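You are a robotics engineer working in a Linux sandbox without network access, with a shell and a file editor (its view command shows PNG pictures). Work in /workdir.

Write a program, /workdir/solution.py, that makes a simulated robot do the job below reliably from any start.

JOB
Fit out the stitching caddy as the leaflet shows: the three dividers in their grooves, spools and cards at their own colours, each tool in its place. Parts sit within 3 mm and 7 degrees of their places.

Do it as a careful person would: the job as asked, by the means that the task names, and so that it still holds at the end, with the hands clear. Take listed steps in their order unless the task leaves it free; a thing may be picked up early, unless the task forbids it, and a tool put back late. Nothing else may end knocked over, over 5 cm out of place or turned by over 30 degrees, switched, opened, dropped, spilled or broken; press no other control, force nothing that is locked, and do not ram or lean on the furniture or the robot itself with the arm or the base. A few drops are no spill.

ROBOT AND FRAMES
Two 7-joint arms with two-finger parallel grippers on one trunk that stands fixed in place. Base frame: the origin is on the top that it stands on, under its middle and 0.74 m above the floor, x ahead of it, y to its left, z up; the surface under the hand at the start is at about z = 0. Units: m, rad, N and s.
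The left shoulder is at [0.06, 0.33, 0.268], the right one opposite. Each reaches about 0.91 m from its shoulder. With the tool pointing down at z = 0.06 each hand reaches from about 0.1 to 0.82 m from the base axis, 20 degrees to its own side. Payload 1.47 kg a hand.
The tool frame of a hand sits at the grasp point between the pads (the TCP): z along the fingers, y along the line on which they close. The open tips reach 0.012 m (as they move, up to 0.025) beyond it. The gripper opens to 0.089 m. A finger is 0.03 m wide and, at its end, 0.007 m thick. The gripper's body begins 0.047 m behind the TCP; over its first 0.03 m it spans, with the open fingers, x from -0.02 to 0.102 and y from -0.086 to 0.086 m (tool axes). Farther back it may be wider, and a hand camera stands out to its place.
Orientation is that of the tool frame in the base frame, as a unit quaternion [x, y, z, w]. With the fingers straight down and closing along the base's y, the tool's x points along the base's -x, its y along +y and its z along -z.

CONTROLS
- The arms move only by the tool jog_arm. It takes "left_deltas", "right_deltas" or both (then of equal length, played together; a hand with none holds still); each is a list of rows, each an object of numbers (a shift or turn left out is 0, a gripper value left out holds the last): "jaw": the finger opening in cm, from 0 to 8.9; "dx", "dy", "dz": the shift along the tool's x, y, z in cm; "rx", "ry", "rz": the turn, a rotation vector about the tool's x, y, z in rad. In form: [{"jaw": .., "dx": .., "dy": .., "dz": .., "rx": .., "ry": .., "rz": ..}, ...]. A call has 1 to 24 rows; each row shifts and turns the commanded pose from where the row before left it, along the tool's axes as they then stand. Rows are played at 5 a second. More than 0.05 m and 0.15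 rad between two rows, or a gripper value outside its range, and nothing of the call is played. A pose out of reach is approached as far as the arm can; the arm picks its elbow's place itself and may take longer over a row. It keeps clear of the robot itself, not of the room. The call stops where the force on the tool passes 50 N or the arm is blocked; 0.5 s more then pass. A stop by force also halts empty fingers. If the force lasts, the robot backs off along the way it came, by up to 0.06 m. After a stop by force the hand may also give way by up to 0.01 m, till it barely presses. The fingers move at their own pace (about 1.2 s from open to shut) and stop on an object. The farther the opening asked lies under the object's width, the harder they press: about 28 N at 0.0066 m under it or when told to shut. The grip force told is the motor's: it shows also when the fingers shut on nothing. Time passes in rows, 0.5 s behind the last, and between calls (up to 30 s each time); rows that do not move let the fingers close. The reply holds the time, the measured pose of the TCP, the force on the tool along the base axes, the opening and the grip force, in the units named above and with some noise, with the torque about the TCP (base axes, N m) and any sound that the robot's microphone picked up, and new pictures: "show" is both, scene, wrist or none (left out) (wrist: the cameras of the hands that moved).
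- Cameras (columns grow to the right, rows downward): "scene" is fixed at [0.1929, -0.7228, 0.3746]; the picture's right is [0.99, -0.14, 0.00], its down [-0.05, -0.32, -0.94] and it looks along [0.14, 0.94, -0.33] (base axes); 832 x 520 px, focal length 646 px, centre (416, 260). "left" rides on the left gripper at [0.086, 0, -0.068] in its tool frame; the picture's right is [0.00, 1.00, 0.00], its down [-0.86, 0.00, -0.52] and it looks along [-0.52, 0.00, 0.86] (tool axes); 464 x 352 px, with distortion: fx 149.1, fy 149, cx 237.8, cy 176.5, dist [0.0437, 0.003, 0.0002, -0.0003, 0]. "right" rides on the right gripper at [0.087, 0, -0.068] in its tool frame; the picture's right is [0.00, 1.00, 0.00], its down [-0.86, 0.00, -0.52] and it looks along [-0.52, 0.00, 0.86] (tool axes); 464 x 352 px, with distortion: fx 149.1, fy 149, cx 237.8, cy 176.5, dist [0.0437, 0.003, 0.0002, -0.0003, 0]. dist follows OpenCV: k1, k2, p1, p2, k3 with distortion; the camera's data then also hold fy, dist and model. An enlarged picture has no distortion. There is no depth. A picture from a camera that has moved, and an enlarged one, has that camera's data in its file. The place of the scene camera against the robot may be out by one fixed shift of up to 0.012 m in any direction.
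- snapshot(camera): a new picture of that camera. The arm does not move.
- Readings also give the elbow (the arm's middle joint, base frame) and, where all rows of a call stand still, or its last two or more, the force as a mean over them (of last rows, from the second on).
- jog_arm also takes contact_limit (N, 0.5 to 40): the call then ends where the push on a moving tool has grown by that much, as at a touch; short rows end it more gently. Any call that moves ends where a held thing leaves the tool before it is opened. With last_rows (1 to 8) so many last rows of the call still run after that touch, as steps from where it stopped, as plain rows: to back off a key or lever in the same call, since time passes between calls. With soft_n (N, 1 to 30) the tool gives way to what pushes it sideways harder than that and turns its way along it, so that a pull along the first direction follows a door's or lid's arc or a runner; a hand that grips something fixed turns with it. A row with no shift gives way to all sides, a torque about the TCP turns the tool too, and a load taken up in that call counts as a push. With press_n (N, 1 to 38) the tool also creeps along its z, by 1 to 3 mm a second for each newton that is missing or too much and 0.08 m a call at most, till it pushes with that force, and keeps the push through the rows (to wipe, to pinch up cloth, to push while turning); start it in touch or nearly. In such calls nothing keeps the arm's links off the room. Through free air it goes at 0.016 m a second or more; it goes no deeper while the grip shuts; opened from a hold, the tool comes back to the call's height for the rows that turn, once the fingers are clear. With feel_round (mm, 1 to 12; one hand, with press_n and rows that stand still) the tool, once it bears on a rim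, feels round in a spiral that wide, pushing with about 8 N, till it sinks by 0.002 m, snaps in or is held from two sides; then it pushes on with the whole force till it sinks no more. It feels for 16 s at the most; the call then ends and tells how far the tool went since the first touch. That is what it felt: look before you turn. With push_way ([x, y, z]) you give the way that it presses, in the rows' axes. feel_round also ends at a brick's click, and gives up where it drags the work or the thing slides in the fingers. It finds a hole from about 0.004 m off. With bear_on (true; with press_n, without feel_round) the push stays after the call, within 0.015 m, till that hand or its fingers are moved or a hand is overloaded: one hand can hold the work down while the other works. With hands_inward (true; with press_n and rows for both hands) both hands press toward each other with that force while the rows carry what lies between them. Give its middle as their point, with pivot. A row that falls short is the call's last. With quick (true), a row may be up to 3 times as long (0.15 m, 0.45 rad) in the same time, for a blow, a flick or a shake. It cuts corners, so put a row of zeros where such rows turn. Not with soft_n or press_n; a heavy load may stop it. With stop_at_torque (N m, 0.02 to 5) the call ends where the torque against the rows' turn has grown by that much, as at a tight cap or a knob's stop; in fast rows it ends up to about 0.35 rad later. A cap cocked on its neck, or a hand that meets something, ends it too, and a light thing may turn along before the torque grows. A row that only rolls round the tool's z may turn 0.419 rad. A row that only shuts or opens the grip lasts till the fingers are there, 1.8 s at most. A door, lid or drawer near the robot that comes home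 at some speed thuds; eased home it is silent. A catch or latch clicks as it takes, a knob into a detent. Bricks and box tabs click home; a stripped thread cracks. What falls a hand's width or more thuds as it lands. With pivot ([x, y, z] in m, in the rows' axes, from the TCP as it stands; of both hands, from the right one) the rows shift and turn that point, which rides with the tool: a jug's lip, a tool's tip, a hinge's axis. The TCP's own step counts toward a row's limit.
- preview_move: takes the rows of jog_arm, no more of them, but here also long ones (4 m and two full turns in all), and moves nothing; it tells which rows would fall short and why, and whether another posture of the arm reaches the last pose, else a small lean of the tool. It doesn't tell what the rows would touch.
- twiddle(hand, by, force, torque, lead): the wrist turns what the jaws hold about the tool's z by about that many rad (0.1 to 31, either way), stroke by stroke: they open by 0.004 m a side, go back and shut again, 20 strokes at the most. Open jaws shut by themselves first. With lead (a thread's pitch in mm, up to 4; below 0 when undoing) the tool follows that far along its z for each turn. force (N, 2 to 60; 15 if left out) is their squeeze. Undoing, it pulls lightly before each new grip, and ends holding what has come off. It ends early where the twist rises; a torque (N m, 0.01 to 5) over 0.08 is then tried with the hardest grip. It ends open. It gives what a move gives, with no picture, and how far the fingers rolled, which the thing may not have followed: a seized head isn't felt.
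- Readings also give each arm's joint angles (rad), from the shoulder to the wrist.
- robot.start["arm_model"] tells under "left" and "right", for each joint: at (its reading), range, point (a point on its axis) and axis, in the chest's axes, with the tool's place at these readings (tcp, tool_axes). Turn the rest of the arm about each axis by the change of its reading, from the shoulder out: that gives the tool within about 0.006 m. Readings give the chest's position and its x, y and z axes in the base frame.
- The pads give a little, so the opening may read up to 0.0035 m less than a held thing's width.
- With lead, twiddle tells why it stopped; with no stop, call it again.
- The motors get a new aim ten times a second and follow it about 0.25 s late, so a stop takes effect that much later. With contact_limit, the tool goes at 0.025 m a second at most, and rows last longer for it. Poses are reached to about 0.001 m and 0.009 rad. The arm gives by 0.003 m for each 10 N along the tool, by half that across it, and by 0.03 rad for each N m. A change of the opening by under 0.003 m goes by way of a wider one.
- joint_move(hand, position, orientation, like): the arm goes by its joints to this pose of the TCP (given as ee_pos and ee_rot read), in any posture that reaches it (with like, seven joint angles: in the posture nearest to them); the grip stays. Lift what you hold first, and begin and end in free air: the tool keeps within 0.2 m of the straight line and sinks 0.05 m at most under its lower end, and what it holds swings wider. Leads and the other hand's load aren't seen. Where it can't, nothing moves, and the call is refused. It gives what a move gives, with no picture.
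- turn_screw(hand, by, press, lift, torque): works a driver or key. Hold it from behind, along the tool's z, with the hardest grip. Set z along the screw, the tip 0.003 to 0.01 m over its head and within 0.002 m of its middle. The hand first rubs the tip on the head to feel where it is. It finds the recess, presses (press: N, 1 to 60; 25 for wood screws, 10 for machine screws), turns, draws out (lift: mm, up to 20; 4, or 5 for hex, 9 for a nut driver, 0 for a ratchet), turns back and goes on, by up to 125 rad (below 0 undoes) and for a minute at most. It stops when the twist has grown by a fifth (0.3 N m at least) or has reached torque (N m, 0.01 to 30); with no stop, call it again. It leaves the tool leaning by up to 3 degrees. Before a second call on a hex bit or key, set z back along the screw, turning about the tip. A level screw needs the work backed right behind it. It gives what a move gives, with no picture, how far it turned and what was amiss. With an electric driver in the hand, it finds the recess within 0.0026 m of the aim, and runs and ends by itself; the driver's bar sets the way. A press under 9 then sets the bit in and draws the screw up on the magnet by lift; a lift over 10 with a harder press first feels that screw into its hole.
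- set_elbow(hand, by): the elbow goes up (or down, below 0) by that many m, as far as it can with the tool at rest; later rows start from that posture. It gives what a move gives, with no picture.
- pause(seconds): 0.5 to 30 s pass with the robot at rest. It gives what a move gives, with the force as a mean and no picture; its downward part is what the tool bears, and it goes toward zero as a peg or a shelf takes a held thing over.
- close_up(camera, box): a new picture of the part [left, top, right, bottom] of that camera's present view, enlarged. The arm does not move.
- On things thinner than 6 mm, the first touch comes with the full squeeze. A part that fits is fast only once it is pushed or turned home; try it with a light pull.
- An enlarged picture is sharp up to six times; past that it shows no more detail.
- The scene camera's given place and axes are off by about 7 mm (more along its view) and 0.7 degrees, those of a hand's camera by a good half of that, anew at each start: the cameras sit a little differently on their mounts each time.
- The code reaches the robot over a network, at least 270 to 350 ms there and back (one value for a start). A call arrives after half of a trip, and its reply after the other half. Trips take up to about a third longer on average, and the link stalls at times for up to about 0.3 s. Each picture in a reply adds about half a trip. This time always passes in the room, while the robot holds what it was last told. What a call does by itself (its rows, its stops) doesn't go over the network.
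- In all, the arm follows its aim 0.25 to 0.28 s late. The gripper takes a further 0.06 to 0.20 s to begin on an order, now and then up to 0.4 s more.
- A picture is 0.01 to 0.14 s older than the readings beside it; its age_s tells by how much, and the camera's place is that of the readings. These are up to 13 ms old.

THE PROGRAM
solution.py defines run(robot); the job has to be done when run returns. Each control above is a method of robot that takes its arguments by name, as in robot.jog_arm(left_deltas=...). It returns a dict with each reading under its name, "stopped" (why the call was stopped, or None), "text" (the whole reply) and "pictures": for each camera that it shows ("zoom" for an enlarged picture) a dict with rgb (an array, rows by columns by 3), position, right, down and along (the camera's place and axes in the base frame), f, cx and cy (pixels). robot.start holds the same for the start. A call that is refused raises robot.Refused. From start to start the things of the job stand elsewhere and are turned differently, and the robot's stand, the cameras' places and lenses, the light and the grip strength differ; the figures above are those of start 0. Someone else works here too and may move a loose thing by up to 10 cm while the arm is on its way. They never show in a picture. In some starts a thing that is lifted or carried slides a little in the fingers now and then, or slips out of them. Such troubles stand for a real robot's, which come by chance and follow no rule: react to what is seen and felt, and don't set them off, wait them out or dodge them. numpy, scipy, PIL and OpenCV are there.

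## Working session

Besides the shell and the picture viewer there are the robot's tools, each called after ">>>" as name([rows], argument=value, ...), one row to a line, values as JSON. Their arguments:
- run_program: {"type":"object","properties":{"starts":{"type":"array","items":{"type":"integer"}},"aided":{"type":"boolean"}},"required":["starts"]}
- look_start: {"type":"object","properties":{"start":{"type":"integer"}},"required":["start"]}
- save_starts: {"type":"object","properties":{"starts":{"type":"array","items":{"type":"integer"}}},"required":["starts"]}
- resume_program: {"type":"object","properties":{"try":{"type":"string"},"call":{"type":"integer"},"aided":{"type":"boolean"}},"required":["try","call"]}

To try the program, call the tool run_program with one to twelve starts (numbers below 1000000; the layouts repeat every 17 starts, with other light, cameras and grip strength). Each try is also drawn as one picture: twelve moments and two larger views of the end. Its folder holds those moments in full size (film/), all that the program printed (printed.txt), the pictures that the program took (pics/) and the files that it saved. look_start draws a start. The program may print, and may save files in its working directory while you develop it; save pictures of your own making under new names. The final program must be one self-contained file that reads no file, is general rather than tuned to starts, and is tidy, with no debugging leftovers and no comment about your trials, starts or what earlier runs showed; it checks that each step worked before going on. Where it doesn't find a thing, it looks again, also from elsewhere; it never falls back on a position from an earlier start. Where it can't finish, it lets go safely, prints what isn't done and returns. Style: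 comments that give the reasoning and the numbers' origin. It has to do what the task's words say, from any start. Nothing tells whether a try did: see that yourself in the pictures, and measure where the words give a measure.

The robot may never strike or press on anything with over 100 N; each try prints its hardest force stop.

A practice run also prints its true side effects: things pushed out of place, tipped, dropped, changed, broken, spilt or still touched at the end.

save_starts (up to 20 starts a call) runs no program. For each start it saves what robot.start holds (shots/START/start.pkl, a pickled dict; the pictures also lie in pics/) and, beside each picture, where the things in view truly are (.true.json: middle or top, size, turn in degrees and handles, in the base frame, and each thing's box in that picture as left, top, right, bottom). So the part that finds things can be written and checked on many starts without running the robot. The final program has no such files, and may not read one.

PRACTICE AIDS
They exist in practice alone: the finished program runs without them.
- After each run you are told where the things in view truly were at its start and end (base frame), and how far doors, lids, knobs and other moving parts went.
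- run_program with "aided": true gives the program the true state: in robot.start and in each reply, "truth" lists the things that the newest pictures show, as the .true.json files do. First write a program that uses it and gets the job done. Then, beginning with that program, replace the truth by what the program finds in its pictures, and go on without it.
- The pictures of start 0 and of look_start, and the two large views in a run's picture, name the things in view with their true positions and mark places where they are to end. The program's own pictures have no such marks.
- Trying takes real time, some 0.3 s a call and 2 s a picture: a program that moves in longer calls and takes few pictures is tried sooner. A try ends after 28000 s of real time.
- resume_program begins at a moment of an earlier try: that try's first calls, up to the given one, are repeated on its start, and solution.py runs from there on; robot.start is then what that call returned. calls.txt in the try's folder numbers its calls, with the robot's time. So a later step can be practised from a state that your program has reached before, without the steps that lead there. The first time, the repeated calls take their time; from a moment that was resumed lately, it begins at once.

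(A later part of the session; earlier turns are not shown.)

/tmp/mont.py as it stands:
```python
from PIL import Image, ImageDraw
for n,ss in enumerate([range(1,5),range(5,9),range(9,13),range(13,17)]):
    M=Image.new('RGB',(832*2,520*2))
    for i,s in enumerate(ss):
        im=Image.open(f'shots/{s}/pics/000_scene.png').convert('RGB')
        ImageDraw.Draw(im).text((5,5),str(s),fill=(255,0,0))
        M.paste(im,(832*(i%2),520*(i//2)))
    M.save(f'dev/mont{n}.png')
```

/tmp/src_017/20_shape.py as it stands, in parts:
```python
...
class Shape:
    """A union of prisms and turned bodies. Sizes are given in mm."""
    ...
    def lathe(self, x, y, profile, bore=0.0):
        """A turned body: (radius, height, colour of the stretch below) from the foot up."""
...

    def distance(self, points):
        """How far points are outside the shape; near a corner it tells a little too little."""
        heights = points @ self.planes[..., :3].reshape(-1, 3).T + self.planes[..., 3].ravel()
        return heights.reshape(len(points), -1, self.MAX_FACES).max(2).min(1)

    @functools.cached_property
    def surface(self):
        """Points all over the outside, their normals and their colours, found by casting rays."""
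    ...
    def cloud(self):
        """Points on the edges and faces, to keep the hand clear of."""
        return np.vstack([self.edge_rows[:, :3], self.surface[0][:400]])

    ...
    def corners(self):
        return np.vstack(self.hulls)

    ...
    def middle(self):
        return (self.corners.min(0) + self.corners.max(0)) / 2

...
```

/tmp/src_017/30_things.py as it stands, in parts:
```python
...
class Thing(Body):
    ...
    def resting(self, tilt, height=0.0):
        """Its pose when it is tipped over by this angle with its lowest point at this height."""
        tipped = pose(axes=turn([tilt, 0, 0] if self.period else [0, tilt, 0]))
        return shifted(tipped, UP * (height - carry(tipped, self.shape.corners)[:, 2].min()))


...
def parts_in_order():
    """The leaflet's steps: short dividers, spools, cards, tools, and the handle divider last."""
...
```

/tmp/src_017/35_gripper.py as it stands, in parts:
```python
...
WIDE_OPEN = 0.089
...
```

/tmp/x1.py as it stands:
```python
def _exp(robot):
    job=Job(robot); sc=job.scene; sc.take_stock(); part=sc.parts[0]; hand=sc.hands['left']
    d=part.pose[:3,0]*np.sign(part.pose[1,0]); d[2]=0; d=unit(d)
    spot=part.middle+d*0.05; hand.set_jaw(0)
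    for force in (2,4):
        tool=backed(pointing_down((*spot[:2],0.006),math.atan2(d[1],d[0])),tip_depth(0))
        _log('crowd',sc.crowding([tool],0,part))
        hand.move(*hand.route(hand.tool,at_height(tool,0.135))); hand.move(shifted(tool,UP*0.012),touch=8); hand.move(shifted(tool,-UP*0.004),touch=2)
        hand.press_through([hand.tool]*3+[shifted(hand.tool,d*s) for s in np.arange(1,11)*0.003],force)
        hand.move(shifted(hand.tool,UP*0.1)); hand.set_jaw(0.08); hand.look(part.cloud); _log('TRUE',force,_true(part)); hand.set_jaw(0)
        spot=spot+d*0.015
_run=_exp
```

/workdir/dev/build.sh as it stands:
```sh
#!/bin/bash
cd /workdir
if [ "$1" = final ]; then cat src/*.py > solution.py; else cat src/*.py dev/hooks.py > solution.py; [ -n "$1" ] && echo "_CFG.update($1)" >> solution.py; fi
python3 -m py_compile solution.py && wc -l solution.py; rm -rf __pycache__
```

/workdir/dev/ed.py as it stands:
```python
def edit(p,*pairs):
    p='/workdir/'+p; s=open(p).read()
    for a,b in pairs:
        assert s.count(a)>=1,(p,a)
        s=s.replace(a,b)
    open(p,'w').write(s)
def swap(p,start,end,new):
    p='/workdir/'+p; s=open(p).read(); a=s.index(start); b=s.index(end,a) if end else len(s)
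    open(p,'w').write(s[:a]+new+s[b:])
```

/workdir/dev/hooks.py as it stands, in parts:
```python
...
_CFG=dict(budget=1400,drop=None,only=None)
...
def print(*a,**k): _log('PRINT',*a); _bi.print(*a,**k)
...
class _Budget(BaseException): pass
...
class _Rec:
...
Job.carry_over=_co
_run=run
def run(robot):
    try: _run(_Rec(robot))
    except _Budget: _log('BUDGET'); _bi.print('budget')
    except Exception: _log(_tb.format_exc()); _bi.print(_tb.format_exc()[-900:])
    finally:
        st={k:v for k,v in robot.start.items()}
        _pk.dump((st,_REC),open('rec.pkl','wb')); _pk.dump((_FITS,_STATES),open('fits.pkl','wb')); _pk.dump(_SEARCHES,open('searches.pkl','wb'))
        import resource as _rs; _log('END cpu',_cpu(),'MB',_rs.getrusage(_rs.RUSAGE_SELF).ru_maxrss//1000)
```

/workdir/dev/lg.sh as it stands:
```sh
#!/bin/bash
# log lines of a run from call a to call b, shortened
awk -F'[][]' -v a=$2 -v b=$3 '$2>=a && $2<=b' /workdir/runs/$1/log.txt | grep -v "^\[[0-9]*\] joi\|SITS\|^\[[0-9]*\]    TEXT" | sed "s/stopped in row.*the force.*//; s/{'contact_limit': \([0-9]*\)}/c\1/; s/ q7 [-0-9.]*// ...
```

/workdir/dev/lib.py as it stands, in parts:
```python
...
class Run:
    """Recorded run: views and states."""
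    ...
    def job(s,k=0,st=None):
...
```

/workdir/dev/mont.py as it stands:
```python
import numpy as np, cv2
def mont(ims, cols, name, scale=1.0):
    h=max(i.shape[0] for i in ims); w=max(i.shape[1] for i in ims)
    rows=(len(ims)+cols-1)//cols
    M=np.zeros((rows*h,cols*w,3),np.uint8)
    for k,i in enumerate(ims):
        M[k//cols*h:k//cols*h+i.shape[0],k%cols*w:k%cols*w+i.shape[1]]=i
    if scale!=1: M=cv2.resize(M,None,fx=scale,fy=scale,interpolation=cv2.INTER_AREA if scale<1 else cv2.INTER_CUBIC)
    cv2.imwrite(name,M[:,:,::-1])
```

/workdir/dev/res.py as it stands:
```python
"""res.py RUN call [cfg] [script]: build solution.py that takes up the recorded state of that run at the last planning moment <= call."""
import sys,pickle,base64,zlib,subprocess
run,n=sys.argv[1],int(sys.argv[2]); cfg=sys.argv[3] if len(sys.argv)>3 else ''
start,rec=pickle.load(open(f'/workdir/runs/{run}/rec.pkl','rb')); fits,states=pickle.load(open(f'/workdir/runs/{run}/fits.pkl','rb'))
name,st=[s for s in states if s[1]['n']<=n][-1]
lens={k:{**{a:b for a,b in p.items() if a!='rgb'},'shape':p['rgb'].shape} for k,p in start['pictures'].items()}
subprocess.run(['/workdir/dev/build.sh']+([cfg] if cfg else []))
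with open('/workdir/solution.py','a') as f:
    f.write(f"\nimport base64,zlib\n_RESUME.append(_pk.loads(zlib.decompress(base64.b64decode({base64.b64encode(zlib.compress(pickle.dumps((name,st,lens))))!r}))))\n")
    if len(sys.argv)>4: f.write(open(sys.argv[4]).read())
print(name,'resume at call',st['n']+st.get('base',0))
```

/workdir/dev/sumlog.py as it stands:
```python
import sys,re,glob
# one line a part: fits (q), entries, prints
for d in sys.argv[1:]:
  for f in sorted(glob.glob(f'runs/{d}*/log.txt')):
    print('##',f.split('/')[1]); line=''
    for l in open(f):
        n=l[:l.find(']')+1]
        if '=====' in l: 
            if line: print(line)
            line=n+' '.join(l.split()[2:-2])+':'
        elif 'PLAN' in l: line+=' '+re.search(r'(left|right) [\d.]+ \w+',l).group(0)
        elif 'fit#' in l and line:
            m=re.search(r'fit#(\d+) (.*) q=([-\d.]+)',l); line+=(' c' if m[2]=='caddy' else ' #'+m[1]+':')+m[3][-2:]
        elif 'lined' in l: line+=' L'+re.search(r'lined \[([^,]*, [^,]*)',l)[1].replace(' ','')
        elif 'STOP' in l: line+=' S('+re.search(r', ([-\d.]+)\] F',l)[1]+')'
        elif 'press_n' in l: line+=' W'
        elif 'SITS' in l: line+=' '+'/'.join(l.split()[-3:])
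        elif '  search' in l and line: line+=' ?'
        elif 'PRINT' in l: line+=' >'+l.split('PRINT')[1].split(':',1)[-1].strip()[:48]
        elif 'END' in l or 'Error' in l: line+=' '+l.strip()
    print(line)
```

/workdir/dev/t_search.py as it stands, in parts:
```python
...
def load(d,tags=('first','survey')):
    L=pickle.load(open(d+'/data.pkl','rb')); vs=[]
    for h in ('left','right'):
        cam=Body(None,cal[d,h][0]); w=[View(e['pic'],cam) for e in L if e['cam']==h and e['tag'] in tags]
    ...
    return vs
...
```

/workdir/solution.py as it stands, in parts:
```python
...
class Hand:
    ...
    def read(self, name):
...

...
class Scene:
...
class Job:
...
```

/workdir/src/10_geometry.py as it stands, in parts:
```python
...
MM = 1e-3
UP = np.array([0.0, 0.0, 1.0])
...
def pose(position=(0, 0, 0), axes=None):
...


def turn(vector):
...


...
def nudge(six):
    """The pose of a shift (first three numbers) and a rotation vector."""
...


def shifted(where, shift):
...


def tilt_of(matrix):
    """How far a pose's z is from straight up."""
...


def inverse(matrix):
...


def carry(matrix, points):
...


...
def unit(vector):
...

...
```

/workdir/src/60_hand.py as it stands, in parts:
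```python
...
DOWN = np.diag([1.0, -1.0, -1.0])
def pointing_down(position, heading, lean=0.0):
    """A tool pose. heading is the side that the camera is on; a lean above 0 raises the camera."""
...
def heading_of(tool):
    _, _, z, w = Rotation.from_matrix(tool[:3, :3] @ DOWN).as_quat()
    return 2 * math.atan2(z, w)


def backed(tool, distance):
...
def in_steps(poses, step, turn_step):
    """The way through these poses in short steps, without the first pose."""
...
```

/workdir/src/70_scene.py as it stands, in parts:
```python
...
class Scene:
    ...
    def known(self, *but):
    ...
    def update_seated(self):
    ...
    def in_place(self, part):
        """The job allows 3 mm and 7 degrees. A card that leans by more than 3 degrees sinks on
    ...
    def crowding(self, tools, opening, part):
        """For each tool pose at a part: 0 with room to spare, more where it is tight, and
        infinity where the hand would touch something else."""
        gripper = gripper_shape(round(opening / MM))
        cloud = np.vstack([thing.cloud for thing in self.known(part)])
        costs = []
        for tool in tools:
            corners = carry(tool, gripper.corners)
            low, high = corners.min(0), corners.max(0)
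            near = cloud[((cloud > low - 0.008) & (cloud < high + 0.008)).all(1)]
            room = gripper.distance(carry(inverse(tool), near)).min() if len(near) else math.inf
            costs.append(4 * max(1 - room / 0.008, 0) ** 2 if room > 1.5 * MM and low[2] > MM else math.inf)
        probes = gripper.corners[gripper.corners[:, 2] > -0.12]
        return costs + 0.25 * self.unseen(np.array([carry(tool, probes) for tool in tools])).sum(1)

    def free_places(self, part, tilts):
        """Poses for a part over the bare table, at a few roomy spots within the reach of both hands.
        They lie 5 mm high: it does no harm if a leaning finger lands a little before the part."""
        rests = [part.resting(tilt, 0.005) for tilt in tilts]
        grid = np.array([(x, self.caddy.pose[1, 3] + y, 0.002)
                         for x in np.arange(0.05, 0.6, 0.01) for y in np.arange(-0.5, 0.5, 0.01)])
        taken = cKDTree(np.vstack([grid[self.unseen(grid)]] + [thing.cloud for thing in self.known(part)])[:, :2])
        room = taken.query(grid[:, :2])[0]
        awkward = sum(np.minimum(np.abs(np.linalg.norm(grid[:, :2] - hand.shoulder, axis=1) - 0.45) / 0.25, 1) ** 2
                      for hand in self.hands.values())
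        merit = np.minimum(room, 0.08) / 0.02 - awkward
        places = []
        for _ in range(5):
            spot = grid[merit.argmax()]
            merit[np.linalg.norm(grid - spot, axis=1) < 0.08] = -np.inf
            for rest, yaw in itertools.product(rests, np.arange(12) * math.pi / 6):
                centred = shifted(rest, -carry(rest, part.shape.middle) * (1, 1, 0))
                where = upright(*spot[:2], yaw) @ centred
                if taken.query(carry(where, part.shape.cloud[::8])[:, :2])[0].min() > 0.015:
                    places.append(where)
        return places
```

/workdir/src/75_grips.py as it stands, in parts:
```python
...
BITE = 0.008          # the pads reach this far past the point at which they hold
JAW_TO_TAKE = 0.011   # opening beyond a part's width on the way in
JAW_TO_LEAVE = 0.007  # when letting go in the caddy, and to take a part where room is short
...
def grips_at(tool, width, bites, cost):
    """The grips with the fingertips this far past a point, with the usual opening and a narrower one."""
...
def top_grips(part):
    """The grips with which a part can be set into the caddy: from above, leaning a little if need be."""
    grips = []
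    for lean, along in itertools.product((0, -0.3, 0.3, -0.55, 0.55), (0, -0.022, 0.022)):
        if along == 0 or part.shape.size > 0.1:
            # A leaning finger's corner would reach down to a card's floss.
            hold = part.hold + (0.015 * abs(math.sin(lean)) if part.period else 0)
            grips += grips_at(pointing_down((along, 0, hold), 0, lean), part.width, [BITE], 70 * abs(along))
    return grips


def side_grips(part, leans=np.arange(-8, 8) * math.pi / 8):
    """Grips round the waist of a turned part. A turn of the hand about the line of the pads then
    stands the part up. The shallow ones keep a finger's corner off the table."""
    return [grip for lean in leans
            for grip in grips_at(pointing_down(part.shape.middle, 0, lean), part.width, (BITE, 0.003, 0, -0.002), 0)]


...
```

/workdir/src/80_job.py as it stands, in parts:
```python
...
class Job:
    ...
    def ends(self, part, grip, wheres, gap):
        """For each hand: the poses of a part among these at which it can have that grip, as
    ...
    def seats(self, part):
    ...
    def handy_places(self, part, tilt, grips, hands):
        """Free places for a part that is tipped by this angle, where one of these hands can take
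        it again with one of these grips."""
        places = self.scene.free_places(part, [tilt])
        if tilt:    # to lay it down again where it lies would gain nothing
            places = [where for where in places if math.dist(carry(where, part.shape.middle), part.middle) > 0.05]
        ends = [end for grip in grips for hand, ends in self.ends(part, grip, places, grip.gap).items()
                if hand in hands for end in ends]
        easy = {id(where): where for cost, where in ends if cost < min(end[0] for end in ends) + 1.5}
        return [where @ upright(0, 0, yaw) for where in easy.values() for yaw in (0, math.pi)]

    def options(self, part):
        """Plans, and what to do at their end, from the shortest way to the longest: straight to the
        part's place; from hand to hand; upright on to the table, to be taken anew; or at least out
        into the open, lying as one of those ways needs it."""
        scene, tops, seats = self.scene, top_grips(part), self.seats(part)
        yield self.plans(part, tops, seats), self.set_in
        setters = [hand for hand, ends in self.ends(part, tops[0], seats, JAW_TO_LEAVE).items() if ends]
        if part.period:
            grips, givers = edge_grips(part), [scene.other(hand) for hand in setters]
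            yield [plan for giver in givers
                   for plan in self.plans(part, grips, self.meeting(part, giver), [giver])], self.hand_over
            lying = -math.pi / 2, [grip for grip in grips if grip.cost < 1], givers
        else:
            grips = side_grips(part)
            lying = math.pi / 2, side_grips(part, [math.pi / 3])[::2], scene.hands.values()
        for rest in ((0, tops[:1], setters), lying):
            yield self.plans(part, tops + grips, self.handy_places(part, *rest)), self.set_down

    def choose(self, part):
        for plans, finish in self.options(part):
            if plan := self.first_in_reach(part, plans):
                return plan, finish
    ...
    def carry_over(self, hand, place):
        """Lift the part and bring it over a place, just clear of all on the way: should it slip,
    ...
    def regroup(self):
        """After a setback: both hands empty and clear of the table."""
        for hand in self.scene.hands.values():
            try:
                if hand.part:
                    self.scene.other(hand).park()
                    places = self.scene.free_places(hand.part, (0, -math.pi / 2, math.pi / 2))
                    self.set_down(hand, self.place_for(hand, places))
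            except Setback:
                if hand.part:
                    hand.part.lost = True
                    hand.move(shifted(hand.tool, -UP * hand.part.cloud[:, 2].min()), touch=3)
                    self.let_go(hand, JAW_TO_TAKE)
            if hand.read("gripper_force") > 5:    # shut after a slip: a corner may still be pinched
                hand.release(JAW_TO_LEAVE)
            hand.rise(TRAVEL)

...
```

```bash
cd /workdir; python3 - <<'EOF'
import sys; sys.path.insert(0,'/workdir/dev')
from ed import *
edit('dev/hooks.py',
("_run=run\ndef run(robot):\n    try: _run(_Rec(robot))",
"""_RESUME=[]; _stock=Scene.take_stock
def _take(sc):
    if not _RESUME: return _stock(sc)
    name,st,_=_RESUME[0]
    for t,(n,p,lost,seated) in zip([sc.caddy,sc.divider_rack,sc.card_rack,*sc.parts],st['things']): t.pose,t.lost,t.seated=p,lost or (n==name and not seated and _CFG.get('refind',True)),seated
    for side,h in sc.hands.items(): h.camera.pose,h.camera.table,h.trim=st['cams'][side]
    sc.free_air=np.unpackbits(st['air']).reshape(sc.free_air.shape)>0; _AIR.append(st['air'])
    for t,p in zip(sc.parts,st['home']): t.home=p
Scene.take_stock=_take
_fit_in=Job.fit_in
def _fi(job,part):
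    if _CFG['only'] and not any(w in part.name for w in _CFG['only']): return
    r=_fit_in(job,part)
    if _CFG.get('count'):
        _CFG['count']-=1
        if not _CFG['count']: raise _Budget()
    return r
Job.fit_in=_fi
_run=run
def run(robot):
    r=_Rec(robot)
    if _RESUME:
        r.start={**r.pause(seconds=0.5),'pictures':{k:{**p,'rgb':np.zeros(p['shape'],np.uint8)} for k,p in _RESUME[0][2].items()}}
    try: _run(r)"""),
("st={k:v for k,v in robot.start.items()}","st={k:v for k,v in r.start.items()}"))
edit('dev/res.py',('''    f.write(f"\\nimport base64,zlib\\n_RESUME.append(_pk.loads(zlib.decompress(base64.b64decode({base64.b64encode(zlib.compress(pickle.dumps((name,st,lens))))!r}))))\\n")''',
'''    f.write('\\nimport base64,zlib\\n_B="""'+base64.encodebytes(zlib.compress(pickle.dumps((name,st,lens)))).decode()+'"""\\n_RESUME.append(_pk.loads(zlib.decompress(base64.b64decode(_B))))\\n')'''))
EOF
sed -i 's/part=sc.parts\[0\]; hand/part=sc.parts[0]; sc.parts[1].lost=False; sc.pin_down(part,sc.views_of(part.middle,0.08)); hand/' /tmp/x1.py
python3 dev/res.py 018_start3 95 "" /tmp/x1.py && python3 -c "exec(open('/workdir/solution.py').read()); print('ok')"; rm -f log.txt
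```

```text
2110 solution.py
short divider resume at call 95
ok
```

>>> resume_program(try="018_start3", call=95, aided=true)

```text
start 3: the program ran to its end; ended at 293 s after 43 calls; force stops 0; side effects: none; picture: runs/020_start3/film.png
truly, at the start (base frame, m): stitching caddy middle [0.305, 0.03, 0.021], turned -90.0 degrees; handle divider middle [0.476, 0.03, 0.037], turned -90.0 degrees; short divider middle [0.43, 0.113, 0.014], turned -90.0 degrees; short divider middle [0.43, -0.053, 0.014], turned -90.0 degrees; silk spool middle [0.396, 0.331, 0.02], turned 81.0 degrees; silk spool middle [0.114, 0.143, 0.02], turned 80.0 degrees; silk spool middle [0.205, 0.262, 0.02], turned -31.0 degrees; silk spool middle [0.291, 0.241, 0.02], turned -41.0 degrees; floss card middle [0.259, -0.203, 0.023], turned -90.0 degrees; floss card middle [0.259, -0.157, 0.023], turned -90.0 degrees; floss card middle [0.331, -0.203, 0.023], turned -90.0 degrees; floss card middle [0.331, -0.157, 0.023], turned -90.0 degrees; barrel pincushion middle [0.431, 0.263, 0.024], turned 27.0 degrees; needle case middle [0.193, 0.065, 0.034], turned 63.0 degrees; steel thimble middle [0.478, -0.31, 0.011], turned -30.0 degrees; caddy leaflet middle [0.613, 0.008, 0.133], turned -91.0 degrees
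truly, at the end (base frame, m): stitching caddy middle [0.305, 0.03, 0.021], turned -90.0 degrees; handle divider middle [0.476, 0.03, 0.037], turned -90.0 degrees; short divider middle [0.401, 0.123, 0.003], turned -94.0 degrees; short divider middle [0.43, -0.053, 0.014], turned -90.0 degrees; silk spool middle [0.396, 0.331, 0.02], turned 81.0 degrees; silk spool middle [0.114, 0.143, 0.02], turned 80.0 degrees; silk spool middle [0.205, 0.262, 0.02], turned -31.0 degrees; silk spool middle [0.291, 0.241, 0.02], turned -41.0 degrees; floss card middle [0.259, -0.203, 0.023], turned -90.0 degrees; floss card middle [0.259, -0.157, 0.023], turned -90.0 degrees; floss card middle [0.331, -0.203, 0.023], turned -90.0 degrees; floss card middle [0.331, -0.157, 0.023], turned -90.0 degrees; barrel pincushion middle [0.431, 0.263, 0.024], turned 27.0 degrees; needle case middle [0.193, 0.065, 0.034], turned 63.0 degrees; steel thimble middle [0.478, -0.31, 0.011], turned -30.0 degrees; caddy leaflet middle [0.613, 0.008, 0.133], turned -91.0 degrees
```

```bash
cd /workdir; dev/lg.sh 020_start3 15 60 220
```

```text
[17] jog l 12  [399.2,96.1,180.8] F [0.1,-0.7,0.1] o 88.6 0.1  
[20] jog l 12  [412.6,99.6,199.6] F [0.0,0.2,-0.5] o 88.6 0.0  
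[23] jog l 12  [411.1,111.4,179.8] F [-0.1,0.3,-0.2] o 88.6 0.0  
[24]   fit#4 trial q=0.38 moved [0.0,1.3,-4.8] rot [-2.3,-0.9,0.2] 
[24]   search short divider 3 [(0.69,0.85,[402.0,105.0,3.0],91),(0.61,0.78,[402.0,105.0,3.0],88),(0.52,0.64,[402.0,105.0,7.0],109),(0.46,0.57,[402.0,105.0,6.0],72)] cpu 14 TRUE off [-0.5,-1.3,-0.2] tilt 90 yaw -92.0
[24]   fit#5 found q=0.85
[25] jog l 1  [411.2,111.5,179.7] F [0.5,0.0,0.4] o 0.0 19.5  
[25] crowd [0.05896603]
[26] jog l 8  [405.2,153.1,134.5] F [-1.2,0.3,-0.6] o 0.0 19.8  
[27] jog l 24 c8 [405.5,154.1,68.0] F [-0.5,-0.2,-0.8] o 0.0 19.3  
[28] jog l 11 c8 [405.5,154.3,42.0] F [0.2,-0.1,-0.2] o 0.0 20.2  
[29] jog l 8 c2 [405.7,154.2,30.4] F [0.1,-0.7,1.0] o 0.0 18.6 STOP 
[30] jog l 13 {'press_n': 2} [406.4,183.4,30.4] F [0.2,-1.2,2.2] o 0.0 18.1  
[31] jog l 5  [404.0,182.1,129.7] F [0.1,0.0,-0.2] o 0.0 19.6  
[32] jog l 1  [404.1,182.1,129.6] F [-0.1,-1.1,0.0] o 80.4 0.0  
[33] TRUE 2 TRUE off [-2.5,6.7,-0.2] tilt 90 yaw -94.0
[34] jog l 1  [404.1,182.1,129.6] F [0.5,0.2,0.8] o 0.0 18.8  
[34] crowd [0.14693877]
[35] jog l 3  [402.9,168.3,134.1] F [0.2,1.0,0.0] o 0.0 18.4  
[36] jog l 24 c8 [404.6,168.4,67.1] F [0.2,0.8,0.0] o 0.0 18.5  
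[37] jog l 11 c8 [404.0,169.5,40.4] F [0.3,-0.3,-0.1] o 0.0 18.9  
[38] jog l 8 c2 [405.3,169.6,30.5] F [0.7,0.4,0.2] o 0.0 18.2 STOP 
[39] jog l 13 {'press_n': 4} [406.0,199.8,30.2] F [-0.7,-1.8,2.9] o 0.0 17.8  
[40] jog l 5  [406.5,200.2,127.1] F [-0.5,-0.5,-0.1] o 0.0 19.0  
[41] jog l 1  [406.5,200.3,127.8] F [0.0,-0.3,0.1] o 80.1 0.0  
[42] TRUE 4 TRUE off [-1.5,17.7,-0.2] tilt 90 yaw -94.0
[43] jog l 1  [406.5,200.3,127.7] F [-0.6,-0.4,-0.6] o 0.0 15.5  
[43] END cpu 14 MB 191
```

```bash
cd /workdir; cat > dev/drop.py <<'EOF'
"""drop.py N: simulate N drops per part and layout along the planned carry; save rest poses."""
from lib import *
def solid(part):
    if 'spool' in part.name:
        return Shape().lathe(0,0,[(14,0,'b'),(14.9,0.9,'b'),(14.9,3,'b'),(13.5,4.9,'b'),(13.5,34.9,'b'),(14.9,36.8,'b'),(14.9,38.9,'b'),(14,39.8,'b')])
    return part.shape
def simulate(part,P,v,w,others,rng,T=1.0,dt=0.0025,mu=0.55):
    sh=solid(part); S=sh.surface[0]; com=S.mean(0); I=np.cov((S-com).T)*0.75; I=np.trace(I)*np.eye(3)-I; Ii=np.linalg.inv(I)
    pts=np.vstack([sh.edge_rows[::max(1,len(sh.edge_rows)//260),:3],sh.corners[:: max(1,len(sh.corners)//40)] if part.period else np.zeros((0,3)),S[:60]])-com
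    planes=np.concatenate([np.concatenate([t.shape.planes[...,:3]@t.pose[:3,:3].T,(t.shape.planes[...,3]-t.shape.planes[...,:3]@t.pose[:3,:3].T@t.pose[:3,3])[...,None]],2) for t in others])
    lo=np.array([carry(t.pose,h).min(0) for t in others for h in t.shape.hulls]); hi=np.array([carry(t.pose,h).max(0) for t in others for h in t.shape.hulls])
    op=np.vstack([carry(t.pose,t.shape.edge_rows[:,:3]) for t in others]); op=op[op[:,2]>0.0083]
    R=P[:3,:3].copy(); x=carry(P,com); calm=0
    for k in range(int(T/dt)):
        v=v+dt*np.array([0,0,-9.81]); r=pts@R.T; p=x+r; a,b=p.min(0)-0.001,p.max(0)+0.001; m=0.0002+np.linalg.norm(v)*dt
        rs,ns,ds=[],[],[]
        c=p[:,2]<m; rs.append(r[c]); ns.append(np.tile(UP,(c.sum(),1))); ds.append(p[c,2])
        near=np.flatnonzero(((hi>a)&(lo<b)).all(1))
        if len(near):
            h=(p@planes[near,:,:3].reshape(-1,3).T+planes[near,:,3].ravel()).reshape(len(p),len(near),-1); d=h.max(2); j=d.argmin(1); d=d[np.arange(len(p)),j]; c=np.flatnonzero(d<m)
            n=planes[near[j[c]],h[c,j[c]].argmax(1),:3]; ok=n[:,2]>-0.5; rs.append(r[c][ok]); ns.append(n[ok]); ds.append(d[c][ok])
            q=op[((op>a)&(op<b)).all(1)]
            if len(q):
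                l=(q-x)@R+com; h=(l@sh.planes[...,:3].reshape(-1,3).T+sh.planes[...,3].ravel()).reshape(len(q),len(sh.planes),-1); d=h.max(2); j=d.argmin(1); d=d[np.arange(len(q)),j]; c=np.flatnonzero(d<m)
                n=-sh.planes[j[c],h[c,j[c]].argmax(1),:3]@R.T; ok=n[:,2]>-0.3; rs.append((q[c]-x)[ok]); ns.append(n[ok]); ds.append(d[c][ok])
        r,n,d=np.vstack(rs),np.vstack(ns),np.concatenate(ds)
        if len(d):
            if len(d)>10:
                keep=[d.argmin()]; f=np.hstack([r,n*0.02]); far=np.linalg.norm(f-f[keep[0]],axis=1)
                for _ in range(9): keep.append((far-3*d).argmax()); far=np.minimum(far,np.linalg.norm(f-f[keep[-1]],axis=1))
                r,n,d=r[keep],n[keep],d[keep]
            t1=unit(np.cross(n,[0.31,0.57,0.2])); B=np.stack([n,t1,np.cross(n,t1)],1); J=np.concatenate([B,np.cross(r[:,None],B)],2).reshape(-1,6)
            Mi=np.eye(6); Mi[3:,3:]=R@Ii@R.T; A=J@Mi@J.T; rhs=J@np.r_[v,w]; rhs[::3]+=np.where(d>0,d/dt,np.maximum(0.15*d/dt,-0.05))
            L=np.linalg.eigvalsh(A)[-1]; lam=np.zeros(len(rhs)); y=lam
            for it in range(40):
                z=(y-(A@y+rhs)/L).reshape(-1,3); z[:,0]=np.maximum(z[:,0],0); tn=np.hypot(z[:,1],z[:,2])+1e-12; z[:,1:]*=np.minimum(1,mu*z[:,0]/tn)[:,None]; z=z.ravel()
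                y=z+it/(it+3)*(z-lam); lam=z
            u=np.r_[v,w]+Mi@J.T@lam; v,w=u[:3],u[3:]*(1-5*dt)
        x=x+v*dt; R=turn(w*dt)@R
        calm=calm+1 if np.linalg.norm(v)<0.004 and np.linalg.norm(w)<0.2 else 0
        if calm>20: break
    return pose(x-R@com,R)
def carry_path(job,part):
    plan=min(next(job.options(part))[0],key=lambda p:p.cost); h=plan.hand; h.part,h.grip=part,plan.grip; h.in_hand=inverse(plan.grip.tool)
    t=plan.start@plan.grip.tool; h.trim=np.eye(4); h.reading={h.side+'_ee_pos':t[:3,3],h.side+'_ee_rot':Rotation.from_matrix(t[:3,:3]).as_quat()}
    way=[]; job.carefully=lambda hand,*poses,touch=None: way.extend(poses); job.carry_over(h,plan.place); del job.carefully; h.part=None
    return [s@h.in_hand for s in in_steps(way,0.02,0.09)]
if __name__=='__main__':
    N=int(sys.argv[1]); out=[]
    for run in sys.argv[3:]:
        R=Run(run); rng=np.random.default_rng(len(out)); job=R.job(0); sc=job.scene
        for i,part in enumerate(sc.parts):
            try: way=carry_path(job,part)
            except ValueError: print('no plan',part.name); way=None
            for _ in range(N if way else 0):
                k=rng.integers(0,len(way)-1); v=(way[k+1][:3,3]-way[k][:3,3])/0.2; P=way[k]@nudge(np.r_[0,0,-0.004,rng.normal(size=3)*0.04])
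                out.append((run,i,simulate(part,P,v,rng.normal(size=3)*1.0,sc.known(part),rng)))
            part.seated=True; sc.update_seated()
        print(run,len(out),flush=True); pickle.dump(out,open(sys.argv[2],'wb'))
EOF
(time python3 dev/drop.py 3 /tmp/dropsA.pkl 017_start0 017_start1 017_start2 017_start12) > /tmp/a.txt 2>&1 &
(time python3 dev/drop.py 3 /tmp/dropsB.pkl 017_start5 017_start9 018_start3 018_start6) > /tmp/b.txt 2>&1; wait; cat /tmp/a.txt /tmp/b.txt
```

```text
017_start0 42
no plan pincushion
017_start1 81
no plan thimble
017_start2 120
no plan pincushion
017_start12 159

real	6m2.537s
user	5m29.739s
sys	0m3.611s
no plan pincushion
017_start5 39
no plan pincushion
017_start9 78
018_start3 120
no plan pincushion
018_start6 159

real	5m47.245s
user	5m5.374s
sys	0m1.387s
```

```bash
cd /workdir; cat > /tmp/t.py <<'EOF'
import sys; sys.path.insert(0,'/workdir/dev')
from lib import *
for run in ['017_start1','017_start5','017_start9','017_start12','018_start6','017_start2']:
    R=Run(run); job=R.job(0); sc=job.scene
    name='thimble' if run=='017_start2' else 'pincushion'
    for p in sc.parts:
        if p.name==name: break
        p.seated=True
    sc.update_seated(); print(run,p.lost,p.middle.round(3),round(tilt_of(p.pose),3))
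    for g in top_grips(p):
        a=job.ends(p,g,[p.pose@t for t in p.alike],g.gap); b=job.ends(p,g,job.seats(p),JAW_TO_LEAVE)
        if g.gap>0.01: print('  ',[len(x) for x in a.values()],[len(x) for x in b.values()],end='')
    print()
EOF
python3 /tmp/t.py; for r in 1 5 9 12; do python3 dev/sumlog.py 017_start$r | grep pincushion | cut -c1-200; done
```

```text
017_start1 False [0.027 0.085 0.024] 0.0
   [0, 0] [11, 11]   [0, 1] [0, 0]   [0, 0] [0, 0]   [0, 3] [0, 0]   [0, 2] [0, 0]
017_start5 False [0.152 0.632 0.024] 0.0
   [21, 0] [0, 7]   [22, 0] [0, 0]   [21, 0] [0, 0]   [20, 0] [0, 0]   [16, 0] [0, 0]
017_start9 False [0.161 0.278 0.024] 0.0
   [0, 0] [11, 10]   [0, 0] [0, 0]   [0, 0] [0, 0]   [9, 0] [0, 0]   [3, 0] [0, 0]
017_start12 False [0.113 0.233 0.024] 0.0
   [0, 0] [11, 12]   [0, 0] [0, 0]   [0, 0] [0, 0]   [9, 0] [0, 0]   [3, 0] [0, 0]
018_start6 False [0.009 0.591 0.024] 0.0
   [21, 0] [0, 0]   [20, 0] [0, 0]   [17, 0] [0, 0]   [17, 0] [0, 0]   [13, 0] [0, 0]
017_start2 False [ 0.161 -0.241  0.011] 0.0
   [0, 0] [2, 2]   [0, 0] [2, 2]   [0, 0] [2, 2]   [0, 0] [4, 4]   [0, 0] [4, 3]
[446]pincushion: right 7.62 set_down #134:00 #135:87 >the hand did not get through #136:45 #137:05 ? ? #138:93 right 3.3 set_down #139:99 #140:95 S(33.1) #141:42 #142:03 ? ? #143:95 right 1.36 set_in 
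[415]pincushion: left 3.01 set_down #132:00 #133:96 S(39.0) #134:33 #135:11 ? ? #136:89 left 1.65 set_in #137:99 #138:99 c92 #140:89 c88 #142:83 L0.29,-0.34 S(53.2) c79 #144:87 True/0.8/0.3
[390]pincushion: left 3.78 set_down #127:98 #128:97 S(43.8) #129:42 #130:00 ? ? #131:66 right 2.57 set_in #132:98 #133:99 c92 #135:91 c83 #137:86 L-0.27,0.14 c76 #139:86 True/0.5/0.4
[380]pincushion: left 2.94 set_down #133:99 #134:99 S(37.3) #135:34 #136:06 ? ? #137:95 right 1.38 set_in #138:99 #139:98 c75 #141:81 c77 #143:83 L0.03,-0.02 S(51.1) c66 #145:89 True/0.6/0.3
[415]pincushion: left 3.01 set_down #132:00 #133:96 S(39.0) #134:33 #135:11 ? ? #136:89 left 1.65 set_in #137:99 #138:99 c92 #140:89 c88 #142:83 L0.29,-0.34 S(53.2) c79 #144:87 True/0.8/0.3
```

```bash
cd /workdir; cat > dev/cover.py <<'EOF'
"""cover.py drops.pkl out.pkl [prev.pkl: only those that had none]: first option with a plan for each simulated drop"""
from lib import *
drops=pickle.load(open(sys.argv[1],'rb')); prev=pickle.load(open(sys.argv[3],'rb')) if len(sys.argv)>3 else None
jobs={}
def setup(run,i,P):
    if run not in jobs: R=Run(run); jobs[run]=R.job(0),[x[1] for x in R.states[0][1]['things'][3:]]
    job,home=jobs[run]; sc=job.scene
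    for k,p in enumerate(sc.parts): p.seated=k<i; p.pose=home[k]; p.lost=False
    sc.update_seated(); sc.parts[i].pose=P; return job,sc.parts[i]
if __name__=='__main__':
  res=[]
  for n,(run,i,P) in enumerate(drops):
    if prev and prev[n][0]>=0: res.append(prev[n]); continue
    job,part=setup(run,i,P); t=time.time(); o=-1
    if job.scene.in_place(part): o=0
    else:
      for k,(plans,fin) in enumerate(job.options(part)):
        if plans: o=k+(k>0 and not part.period); break
    res.append((o,time.time()-t))
  pickle.dump(res,open(sys.argv[2],'wb'))
EOF
cat > dev/covsum.py <<'EOF'
from lib import *
import collections
D=sum([pickle.load(open(f'/tmp/drops{k}.pkl','rb')) for k in 'AB'],[]); C=sum([pickle.load(open(f'/tmp/{sys.argv[1]}{k}.pkl','rb')) for k in 'AB'],[])
parts=parts_in_order(); T=collections.defaultdict(collections.Counter)
for (run,i,P),(o,t) in zip(D,C): n=parts[i].name; T[n.split()[-1] if parts[i].reversible else n][o]+=1
for k,v in T.items(): print(k,sorted(v.items()))
print('none',sum(o<0 for o,_ in C),'of',len(C),'time',np.percentile([t for _,t in C],[50,90,100]).round(1))
EOF
(time python3 dev/cover.py /tmp/dropsA.pkl /tmp/c0A.pkl) 2>&1 | grep -v '^$' & python3 dev/cover.py /tmp/dropsB.pkl /tmp/c0B.pkl; wait; python3 dev/covsum.py c0
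```

```text
Still running in the background as job /tmp/bash_jobs.1000/d84fbd1f2eeb (pid 5614).
```

```bash
cd /workdir; ls -la /tmp/c0*.pkl; cat > /tmp/t.py <<'EOF'
import sys; sys.path.insert(0,'/workdir/dev'); sys.argv=['x','/tmp/dropsA.pkl']
from cover import *
import cProfile,pstats
job,part=setup(*drops[8])
def f():
    for d in (1,8,20):
        job,part=setup(*drops[d])
        for plans,fin in job.options(part): print(part.name,len(plans))
cProfile.run('f()','/tmp/prof'); pstats.Stats('/tmp/prof').sort_stats('cumtime').print_stats(16)
EOF
python3 /tmp/t.py | cut -c1-150
```

```text
short divider 0
short divider 28
short divider 0
short divider 120
blue spool 0
blue spool 0
blue spool 144
teal card 0
teal card 44
teal card 0
teal card 144
Tue Dec 22 02:36:32 2026    /tmp/prof

         2634965 function calls (2634943 primitive calls) in 153.604 seconds

   Ordered by: cumulative time
   List reduced from 222 to 16 due to restriction <16>

   ncalls  tottime  percall  cumtime  percall filename:lineno(function)
        1    0.000    0.000  153.604  153.604 {built-in method builtins.exec}
        1    0.000    0.000  153.604  153.604 <string>:1(<module>)
        1    0.001    0.001  153.604  153.604 /tmp/t.py:5(f)
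       14    0.001    0.000  153.595   10.971 /workdir/src/80_job.py:94(options)
     1938    0.796    0.000  150.082    0.077 /workdir/src/80_job.py:24(ends)
       13    0.264    0.020  136.247   10.481 /workdir/src/80_job.py:37(plans)
     1650   14.908    0.009  135.280    0.082 /workdir/src/70_scene.py:280(crowding)
     7262   48.665    0.007   94.495    0.013 /workdir/src/20_shape.py:160(distance)
   128924   58.039    0.000   58.039    0.000 {method 'reduce' of 'numpy.ufunc' objects}
    16093    0.273    0.000   41.056    0.003 {method 'max' of 'numpy.ndarray' objects}
        6    0.017    0.003   14.229    2.371 /workdir/src/80_job.py:83(handy_places)
    11558    1.282    0.000   13.521    0.001 /workdir/src/60_hand.py:116(strain)
     7584    0.120    0.000   10.850    0.001 {method 'all' of 'numpy.ndarray' objects}
    12518    0.331    0.000   10.490    0.001 /workdir/src/60_hand.py:96(polar)

ls: cannot access '/tmp/c0*.pkl': No such file or directory
```

```bash
cd /workdir; kill -- -$(cat /tmp/bash_jobs.1000/d84fbd1f2eeb/pid); grep -n "\.distance(" src/*.py; python3 - <<'EOF'
import sys; sys.path.insert(0,'/workdir/dev')
from ed import *
edit('src/20_shape.py',
("""        heights = points @ self.planes[..., :3].reshape(-1, 3).T + self.planes[..., 3].ravel()
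        return heights.reshape(len(points), -1, self.MAX_FACES).max(2).min(1)
""","""        planes = self.planes.astype(np.float32)
        heights = planes[..., :3].reshape(-1, 3) @ points.T.astype(np.float32) + planes[..., 3].reshape(-1, 1)
        return heights.reshape(len(planes), self.MAX_FACES, -1).max(1).min(0)
"""))
edit('src/60_hand.py',
("""    _, _, z, w = Rotation.from_matrix(tool[:3, :3] @ DOWN).as_quat()
    return 2 * math.atan2(z, w)
""","""    return math.atan2(tool[1, 0] + tool[0, 1], tool[0, 0] - tool[1, 1])
"""))
swap('src/70_scene.py','        cloud = np.vstack([thing.cloud for thing in self.known(part)])\n        costs = []','        probes = gripper.corners',
'''        cloud = np.vstack([thing.cloud for thing in self.known(part)])
        costs = []
        for tool in tools:
            room, lowest = math.inf, carry(tool, gripper.corners)[:, 2].min()
            if lowest > MM:
                near = carry(inverse(tool), cloud[cloud[:, 2] > lowest - 0.008])
                room = gripper.distance(near[gripper.within_balls(near, 0.008)]).min(initial=room)
            costs.append(4 * max(1 - room / 0.008, 0) ** 2 if room > 1.5 * MM and lowest > MM else math.inf)
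''')
edit('src/20_shape.py',("    def distance(self, points):","""    def within_balls(self, points, margin):
        \"\"\"Which points may be within this margin of the shape.\"\"\"
        centres, radii = self.balls[:, :3], self.balls[:, 3] + margin
        squares = np.einsum("nk,nk->n", points, points) - 2 * centres @ points.T
        return (squares < (radii ** 2 - (centres ** 2).sum(1))[:, None]).any(0)

    def distance(self, points):"""))
EOF
sed -n '/def crowding/,/def free_places/p' src/70_scene.py; python3 /tmp/t.py | cut -c1-150
```

```text
src/70_scene.py:290:            room = gripper.distance(carry(inverse(tool), near)).min() if len(near) else math.inf
    def crowding(self, tools, opening, part):
        """For each tool pose at a part: 0 with room to spare, more where it is tight, and
        infinity where the hand would touch something else."""
        gripper = gripper_shape(round(opening / MM))
        cloud = np.vstack([thing.cloud for thing in self.known(part)])
        costs = []
        for tool in tools:
            room, lowest = math.inf, carry(tool, gripper.corners)[:, 2].min()
            if lowest > MM:
                near = carry(inverse(tool), cloud[cloud[:, 2] > lowest - 0.008])
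                room = gripper.distance(near[gripper.within_balls(near, 0.008)]).min(initial=room)
            costs.append(4 * max(1 - room / 0.008, 0) ** 2 if room > 1.5 * MM and lowest > MM else math.inf)
        probes = gripper.corners[gripper.corners[:, 2] > -0.12]
        return costs + 0.25 * self.unseen(np.array([carry(tool, probes) for tool in tools])).sum(1)

    def free_places(self, part, tilts):
short divider 0
short divider 28
short divider 0
short divider 120
blue spool 0
blue spool 0
blue spool 144
teal card 0
teal card 44
teal card 0
teal card 144
Tue Dec 22 02:37:13 2026    /tmp/prof

         1739719 function calls (1739697 primitive calls) in 18.808 seconds

   Ordered by: cumulative time
   List reduced from 208 to 16 due to restriction <16>

   ncalls  tottime  percall  cumtime  percall filename:lineno(function)
        1    0.000    0.000   18.809   18.809 {built-in method builtins.exec}
        1    0.000    0.000   18.809   18.809 <string>:1(<module>)
        1    0.001    0.001   18.808   18.808 /tmp/t.py:5(f)
       14    0.001    0.000   18.808    1.343 /workdir/src/80_job.py:94(options)
     1938    0.193    0.000   18.021    0.009 /workdir/src/80_job.py:24(ends)
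     1650    4.117    0.002   16.548    0.010 /workdir/src/70_scene.py:280(crowding)
       13    0.081    0.006   14.148    1.088 /workdir/src/80_job.py:37(plans)
     6090    3.994    0.001    5.487    0.001 /workdir/src/20_shape.py:160(within_balls)
    62036    4.112    0.000    4.168    0.000 /workdir/src/10_geometry.py:56(carry)
        6    0.006    0.001    3.556    0.593 /workdir/src/80_job.py:83(handy_places)
    28152    0.033    0.000    2.104    0.000 /workdir/src/30_things.py:122(cloud)
     7188    1.427    0.000    1.427    0.000 {built-in method numpy._core._multiarray_umath.c_einsum}
    11558    0.308    0.000    1.143    0.000 /workdir/src/60_hand.py:115(strain)
       18    0.000    0.000    1.057    0.059 /workdir/src/20_shape.py:211(cloud)
```

```bash
cd /workdir; python3 - <<'EOF'
import sys; sys.path.insert(0,'/workdir/dev')
from ed import *
swap('src/20_shape.py','    def within_balls','    def distance(self, points):','')
swap('src/70_scene.py','        cloud = np.vstack([thing.cloud for thing in self.known(part)])\n        costs = []','        probes = gripper.corners',
'''        cloud = np.vstack([thing.cloud for thing in self.known(part)]).T.astype(np.float32, order="C")
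        low, high = gripper.corners.min(0)[:, None] - 0.008, gripper.corners.max(0)[:, None] + 0.008
        costs = []
        for tool in tools:
            room = 0.0
            if carry(tool, gripper.corners)[:, 2].min() > MM:
                into = inverse(tool).astype(np.float32)
                points = into[:3, :3] @ cloud + into[:3, 3:]
                room = float(gripper.distance(points[:, ((points > low) & (points < high)).all(0)].T).min(initial=1))
            costs.append(4 * max(1 - room / 0.008, 0) ** 2 if room > 1.5 * MM else math.inf)
''')
EOF
sed -n '/def distance/,+6p' src/20_shape.py; python3 /tmp/t.py | cut -c1-150 | tail -24
```

```text
    def distance(self, points):
        """How far points are outside the shape; near a corner it tells a little too little."""
        planes = self.planes.astype(np.float32)
        heights = planes[..., :3].reshape(-1, 3) @ points.T.astype(np.float32) + planes[..., 3].reshape(-1, 1)
        return heights.reshape(len(planes), self.MAX_FACES, -1).max(1).min(0)

         1678189 function calls (1678167 primitive calls) in 11.956 seconds

   Ordered by: cumulative time
   List reduced from 207 to 16 due to restriction <16>

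   ncalls  tottime  percall  cumtime  percall filename:lineno(function)
        1    0.000    0.000   11.956   11.956 {built-in method builtins.exec}
        1    0.000    0.000   11.956   11.956 <string>:1(<module>)
        1    0.001    0.001   11.956   11.956 /tmp/t.py:5(f)
       14    0.001    0.000   11.955    0.854 /workdir/src/80_job.py:94(options)
     1938    0.220    0.000   11.030    0.006 /workdir/src/80_job.py:24(ends)
     1650    2.067    0.001    9.471    0.006 /workdir/src/70_scene.py:280(crowding)
       13    0.097    0.007    8.198    0.631 /workdir/src/80_job.py:37(plans)
    28152    0.040    0.000    3.272    0.000 /workdir/src/30_things.py:122(cloud)
     6090    1.681    0.000    2.273    0.000 /workdir/src/20_shape.py:160(distance)
       18    0.000    0.000    1.944    0.108 /workdir/src/20_shape.py:205(cloud)
       18    0.225    0.012    1.941    0.108 /workdir/src/20_shape.py:166(surface)
    55946    1.764    0.000    1.820    0.000 /workdir/src/10_geometry.py:56(carry)
        6    0.007    0.001    1.815    0.302 /workdir/src/80_job.py:83(handy_places)
     1080    0.768    0.001    1.624    0.002 /workdir/src/20_shape.py:143(entry)
    11558    0.318    0.000    1.192    0.000 /workdir/src/60_hand.py:115(strain)
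```

```bash
cd /workdir; python3 - <<'EOF'
import sys; sys.path.insert(0,'/workdir/dev')
from ed import *
edit('src/75_grips.py',
("""            grips += grips_at(pointing_down((along, 0, hold), 0, lean), part.width, [BITE], 70 * abs(along))
    return grips
""","""            grips += grips_at(pointing_down((along, 0, hold), 0, lean), part.width, [BITE], 70 * abs(along))
    # A shallow grip is the last choice, for a part that stands next to something nearly as high.
    return grips + [grip._replace(tool=backed(grip.tool, 0.004), cost=grip.cost + 6) for grip in grips]
"""),
("""def side_grips(part, leans=np.arange(-8, 8) * math.pi / 8):
    \"\"\"Grips round the waist of a turned part. A turn of the hand about the line of the pads then
    stands the part up. The shallow ones keep a finger's corner off the table.\"\"\"
    return [grip for lean in leans
            for grip in grips_at(pointing_down(part.shape.middle, 0, lean), part.width, (BITE, 0.003, 0, -0.002), 0)]
""","""def side_grips(part, leans=np.arange(-12, 12) * math.pi / 12):
    \"\"\"Grips round the waist of a turned part. A turn of the hand about the line of the pads then
    stands the part up. Where the hand comes aslant, only a corner of each pad need reach the
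    waist, which keeps that corner off the table.\"\"\"
    grips = []
    for lean in leans:
        bites = (BITE, 0.003, 0, -0.003, -0.006)[:3 + round(2 * abs(math.cos(lean)) - 0.4)]
        grips += grips_at(pointing_down(part.shape.middle, 0, lean), part.width, bites, 0)
    return grips
"""))
open('/workdir/src/75_grips.py','a').write('''

def makeshift_grips(part):
    """Any grip that will get a part out of a tight spot: across each of its axes, from all sides,
    and with the pads at each centimetre of it."""
    grips, middle = [], part.shape.middle
    for y, angle in itertools.product(np.eye(3)[(part.period == 0):], np.arange(16) * math.pi / 8):
        z = turn(y * angle) @ np.roll(y, 1)
        axes = np.stack([np.cross(y, z), y, z], 1)
        points = (part.shape.cloud - middle) @ axes
        count = int(np.abs(points[:, 0]).max() / 0.01)
        for x in np.arange(-count, count + 1) * 0.01:
            inner, outer = (points[np.abs(points[:, 0] - x) < half] for half in (0.011, 0.016))
            low, high = outer[:, 1].min(), outer[:, 1].max()
            faces = [inner[np.abs(inner[:, 1] - side) < 0.3 * MM] for side in (low, high)]
            # Both pads have to meet the widest place with more than their edge, and within their length.
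            if high - low < WIDE_OPEN - JAW_TO_TAKE and all(map(len, faces)):
                met = max(face[:, 2].min() for face in faces)
                if met - outer[:, 2].min() < 0.025:
                    tool = pose(middle + axes @ (x, (low + high) / 2, met), axes)
                    grips += grips_at(tool, high - low, (BITE, 0.0045, 0.003), 40 * abs(x))
    return grips
''')
edit('src/80_job.py',
("""            yield self.plans(part, tops + grips, self.handy_places(part, *rest)), self.set_down
""","""            yield self.plans(part, tops + grips, self.handy_places(part, *rest)), self.set_down
        as_it_lies = shifted(part.pose, UP * (0.005 - part.cloud[:, 2].min()))
        places = scene.free_places(part, [as_it_lies], away=0.05)
        yield self.plans(part, makeshift_grips(part), [where @ turned for where in places for turned in part.alike]), self.set_down
"""),
("""        places = self.scene.free_places(part, [tilt])
        if tilt:    # to lay it down again where it lies would gain nothing
            places = [where for where in places if math.dist(carry(where, part.shape.middle), part.middle) > 0.05]
""","""        places = self.scene.free_places(part, [part.resting(tilt)], away=0.05 * (tilt != 0))
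"""),
("self.scene.free_places(hand.part, (0, -math.pi / 2, math.pi / 2))","self.scene.free_places(hand.part, [hand.part.resting(k * math.pi / 2) for k in (0, -1, 1)])"))
edit('src/70_scene.py',
("""    def free_places(self, part, tilts):
        \"\"\"Poses for a part over the bare table, at a few roomy spots within the reach of both hands.
        They lie 5 mm high: it does no harm if a leaning finger lands a little before the part.\"\"\"
        rests = [part.resting(tilt, 0.005) for tilt in tilts]
""","""    def free_places(self, part, rests, away=0.0):
        \"\"\"Poses for a part over the bare table, tipped as in one of rests, at a few roomy spots within
        the reach of both hands and at least so far away. They lie 5 mm high: it does no harm if a
        leaning finger lands a little before the part.\"\"\"
        rests = [shifted(rest, UP * (0.005 - carry(rest, part.shape.corners)[:, 2].min())) for rest in rests]
"""),
("""        merit = np.minimum(room, 0.08) / 0.02 - awkward
""","""        merit = np.minimum(room, 0.08) / 0.02 - awkward
        merit[np.linalg.norm(grid - part.middle, axis=1) < away] = -np.inf
"""))
EOF
grep -n "resting" src/*.py dev/*.py | head
```

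```text
src/30_things.py:126:    def resting(self, tilt, height=0.0):
src/80_job.py:86:        places = self.scene.free_places(part, [part.resting(tilt)], away=0.05 * (tilt != 0))
src/80_job.py:368:                    places = self.scene.free_places(hand.part, [hand.part.resting(k * math.pi / 2) for k in (0, -1, 1)])
dev/t_plan2.py:17:            part.pose=upright(0.17,-0.02,1.)@part.resting(math.radians(tilt)); show(part)
```

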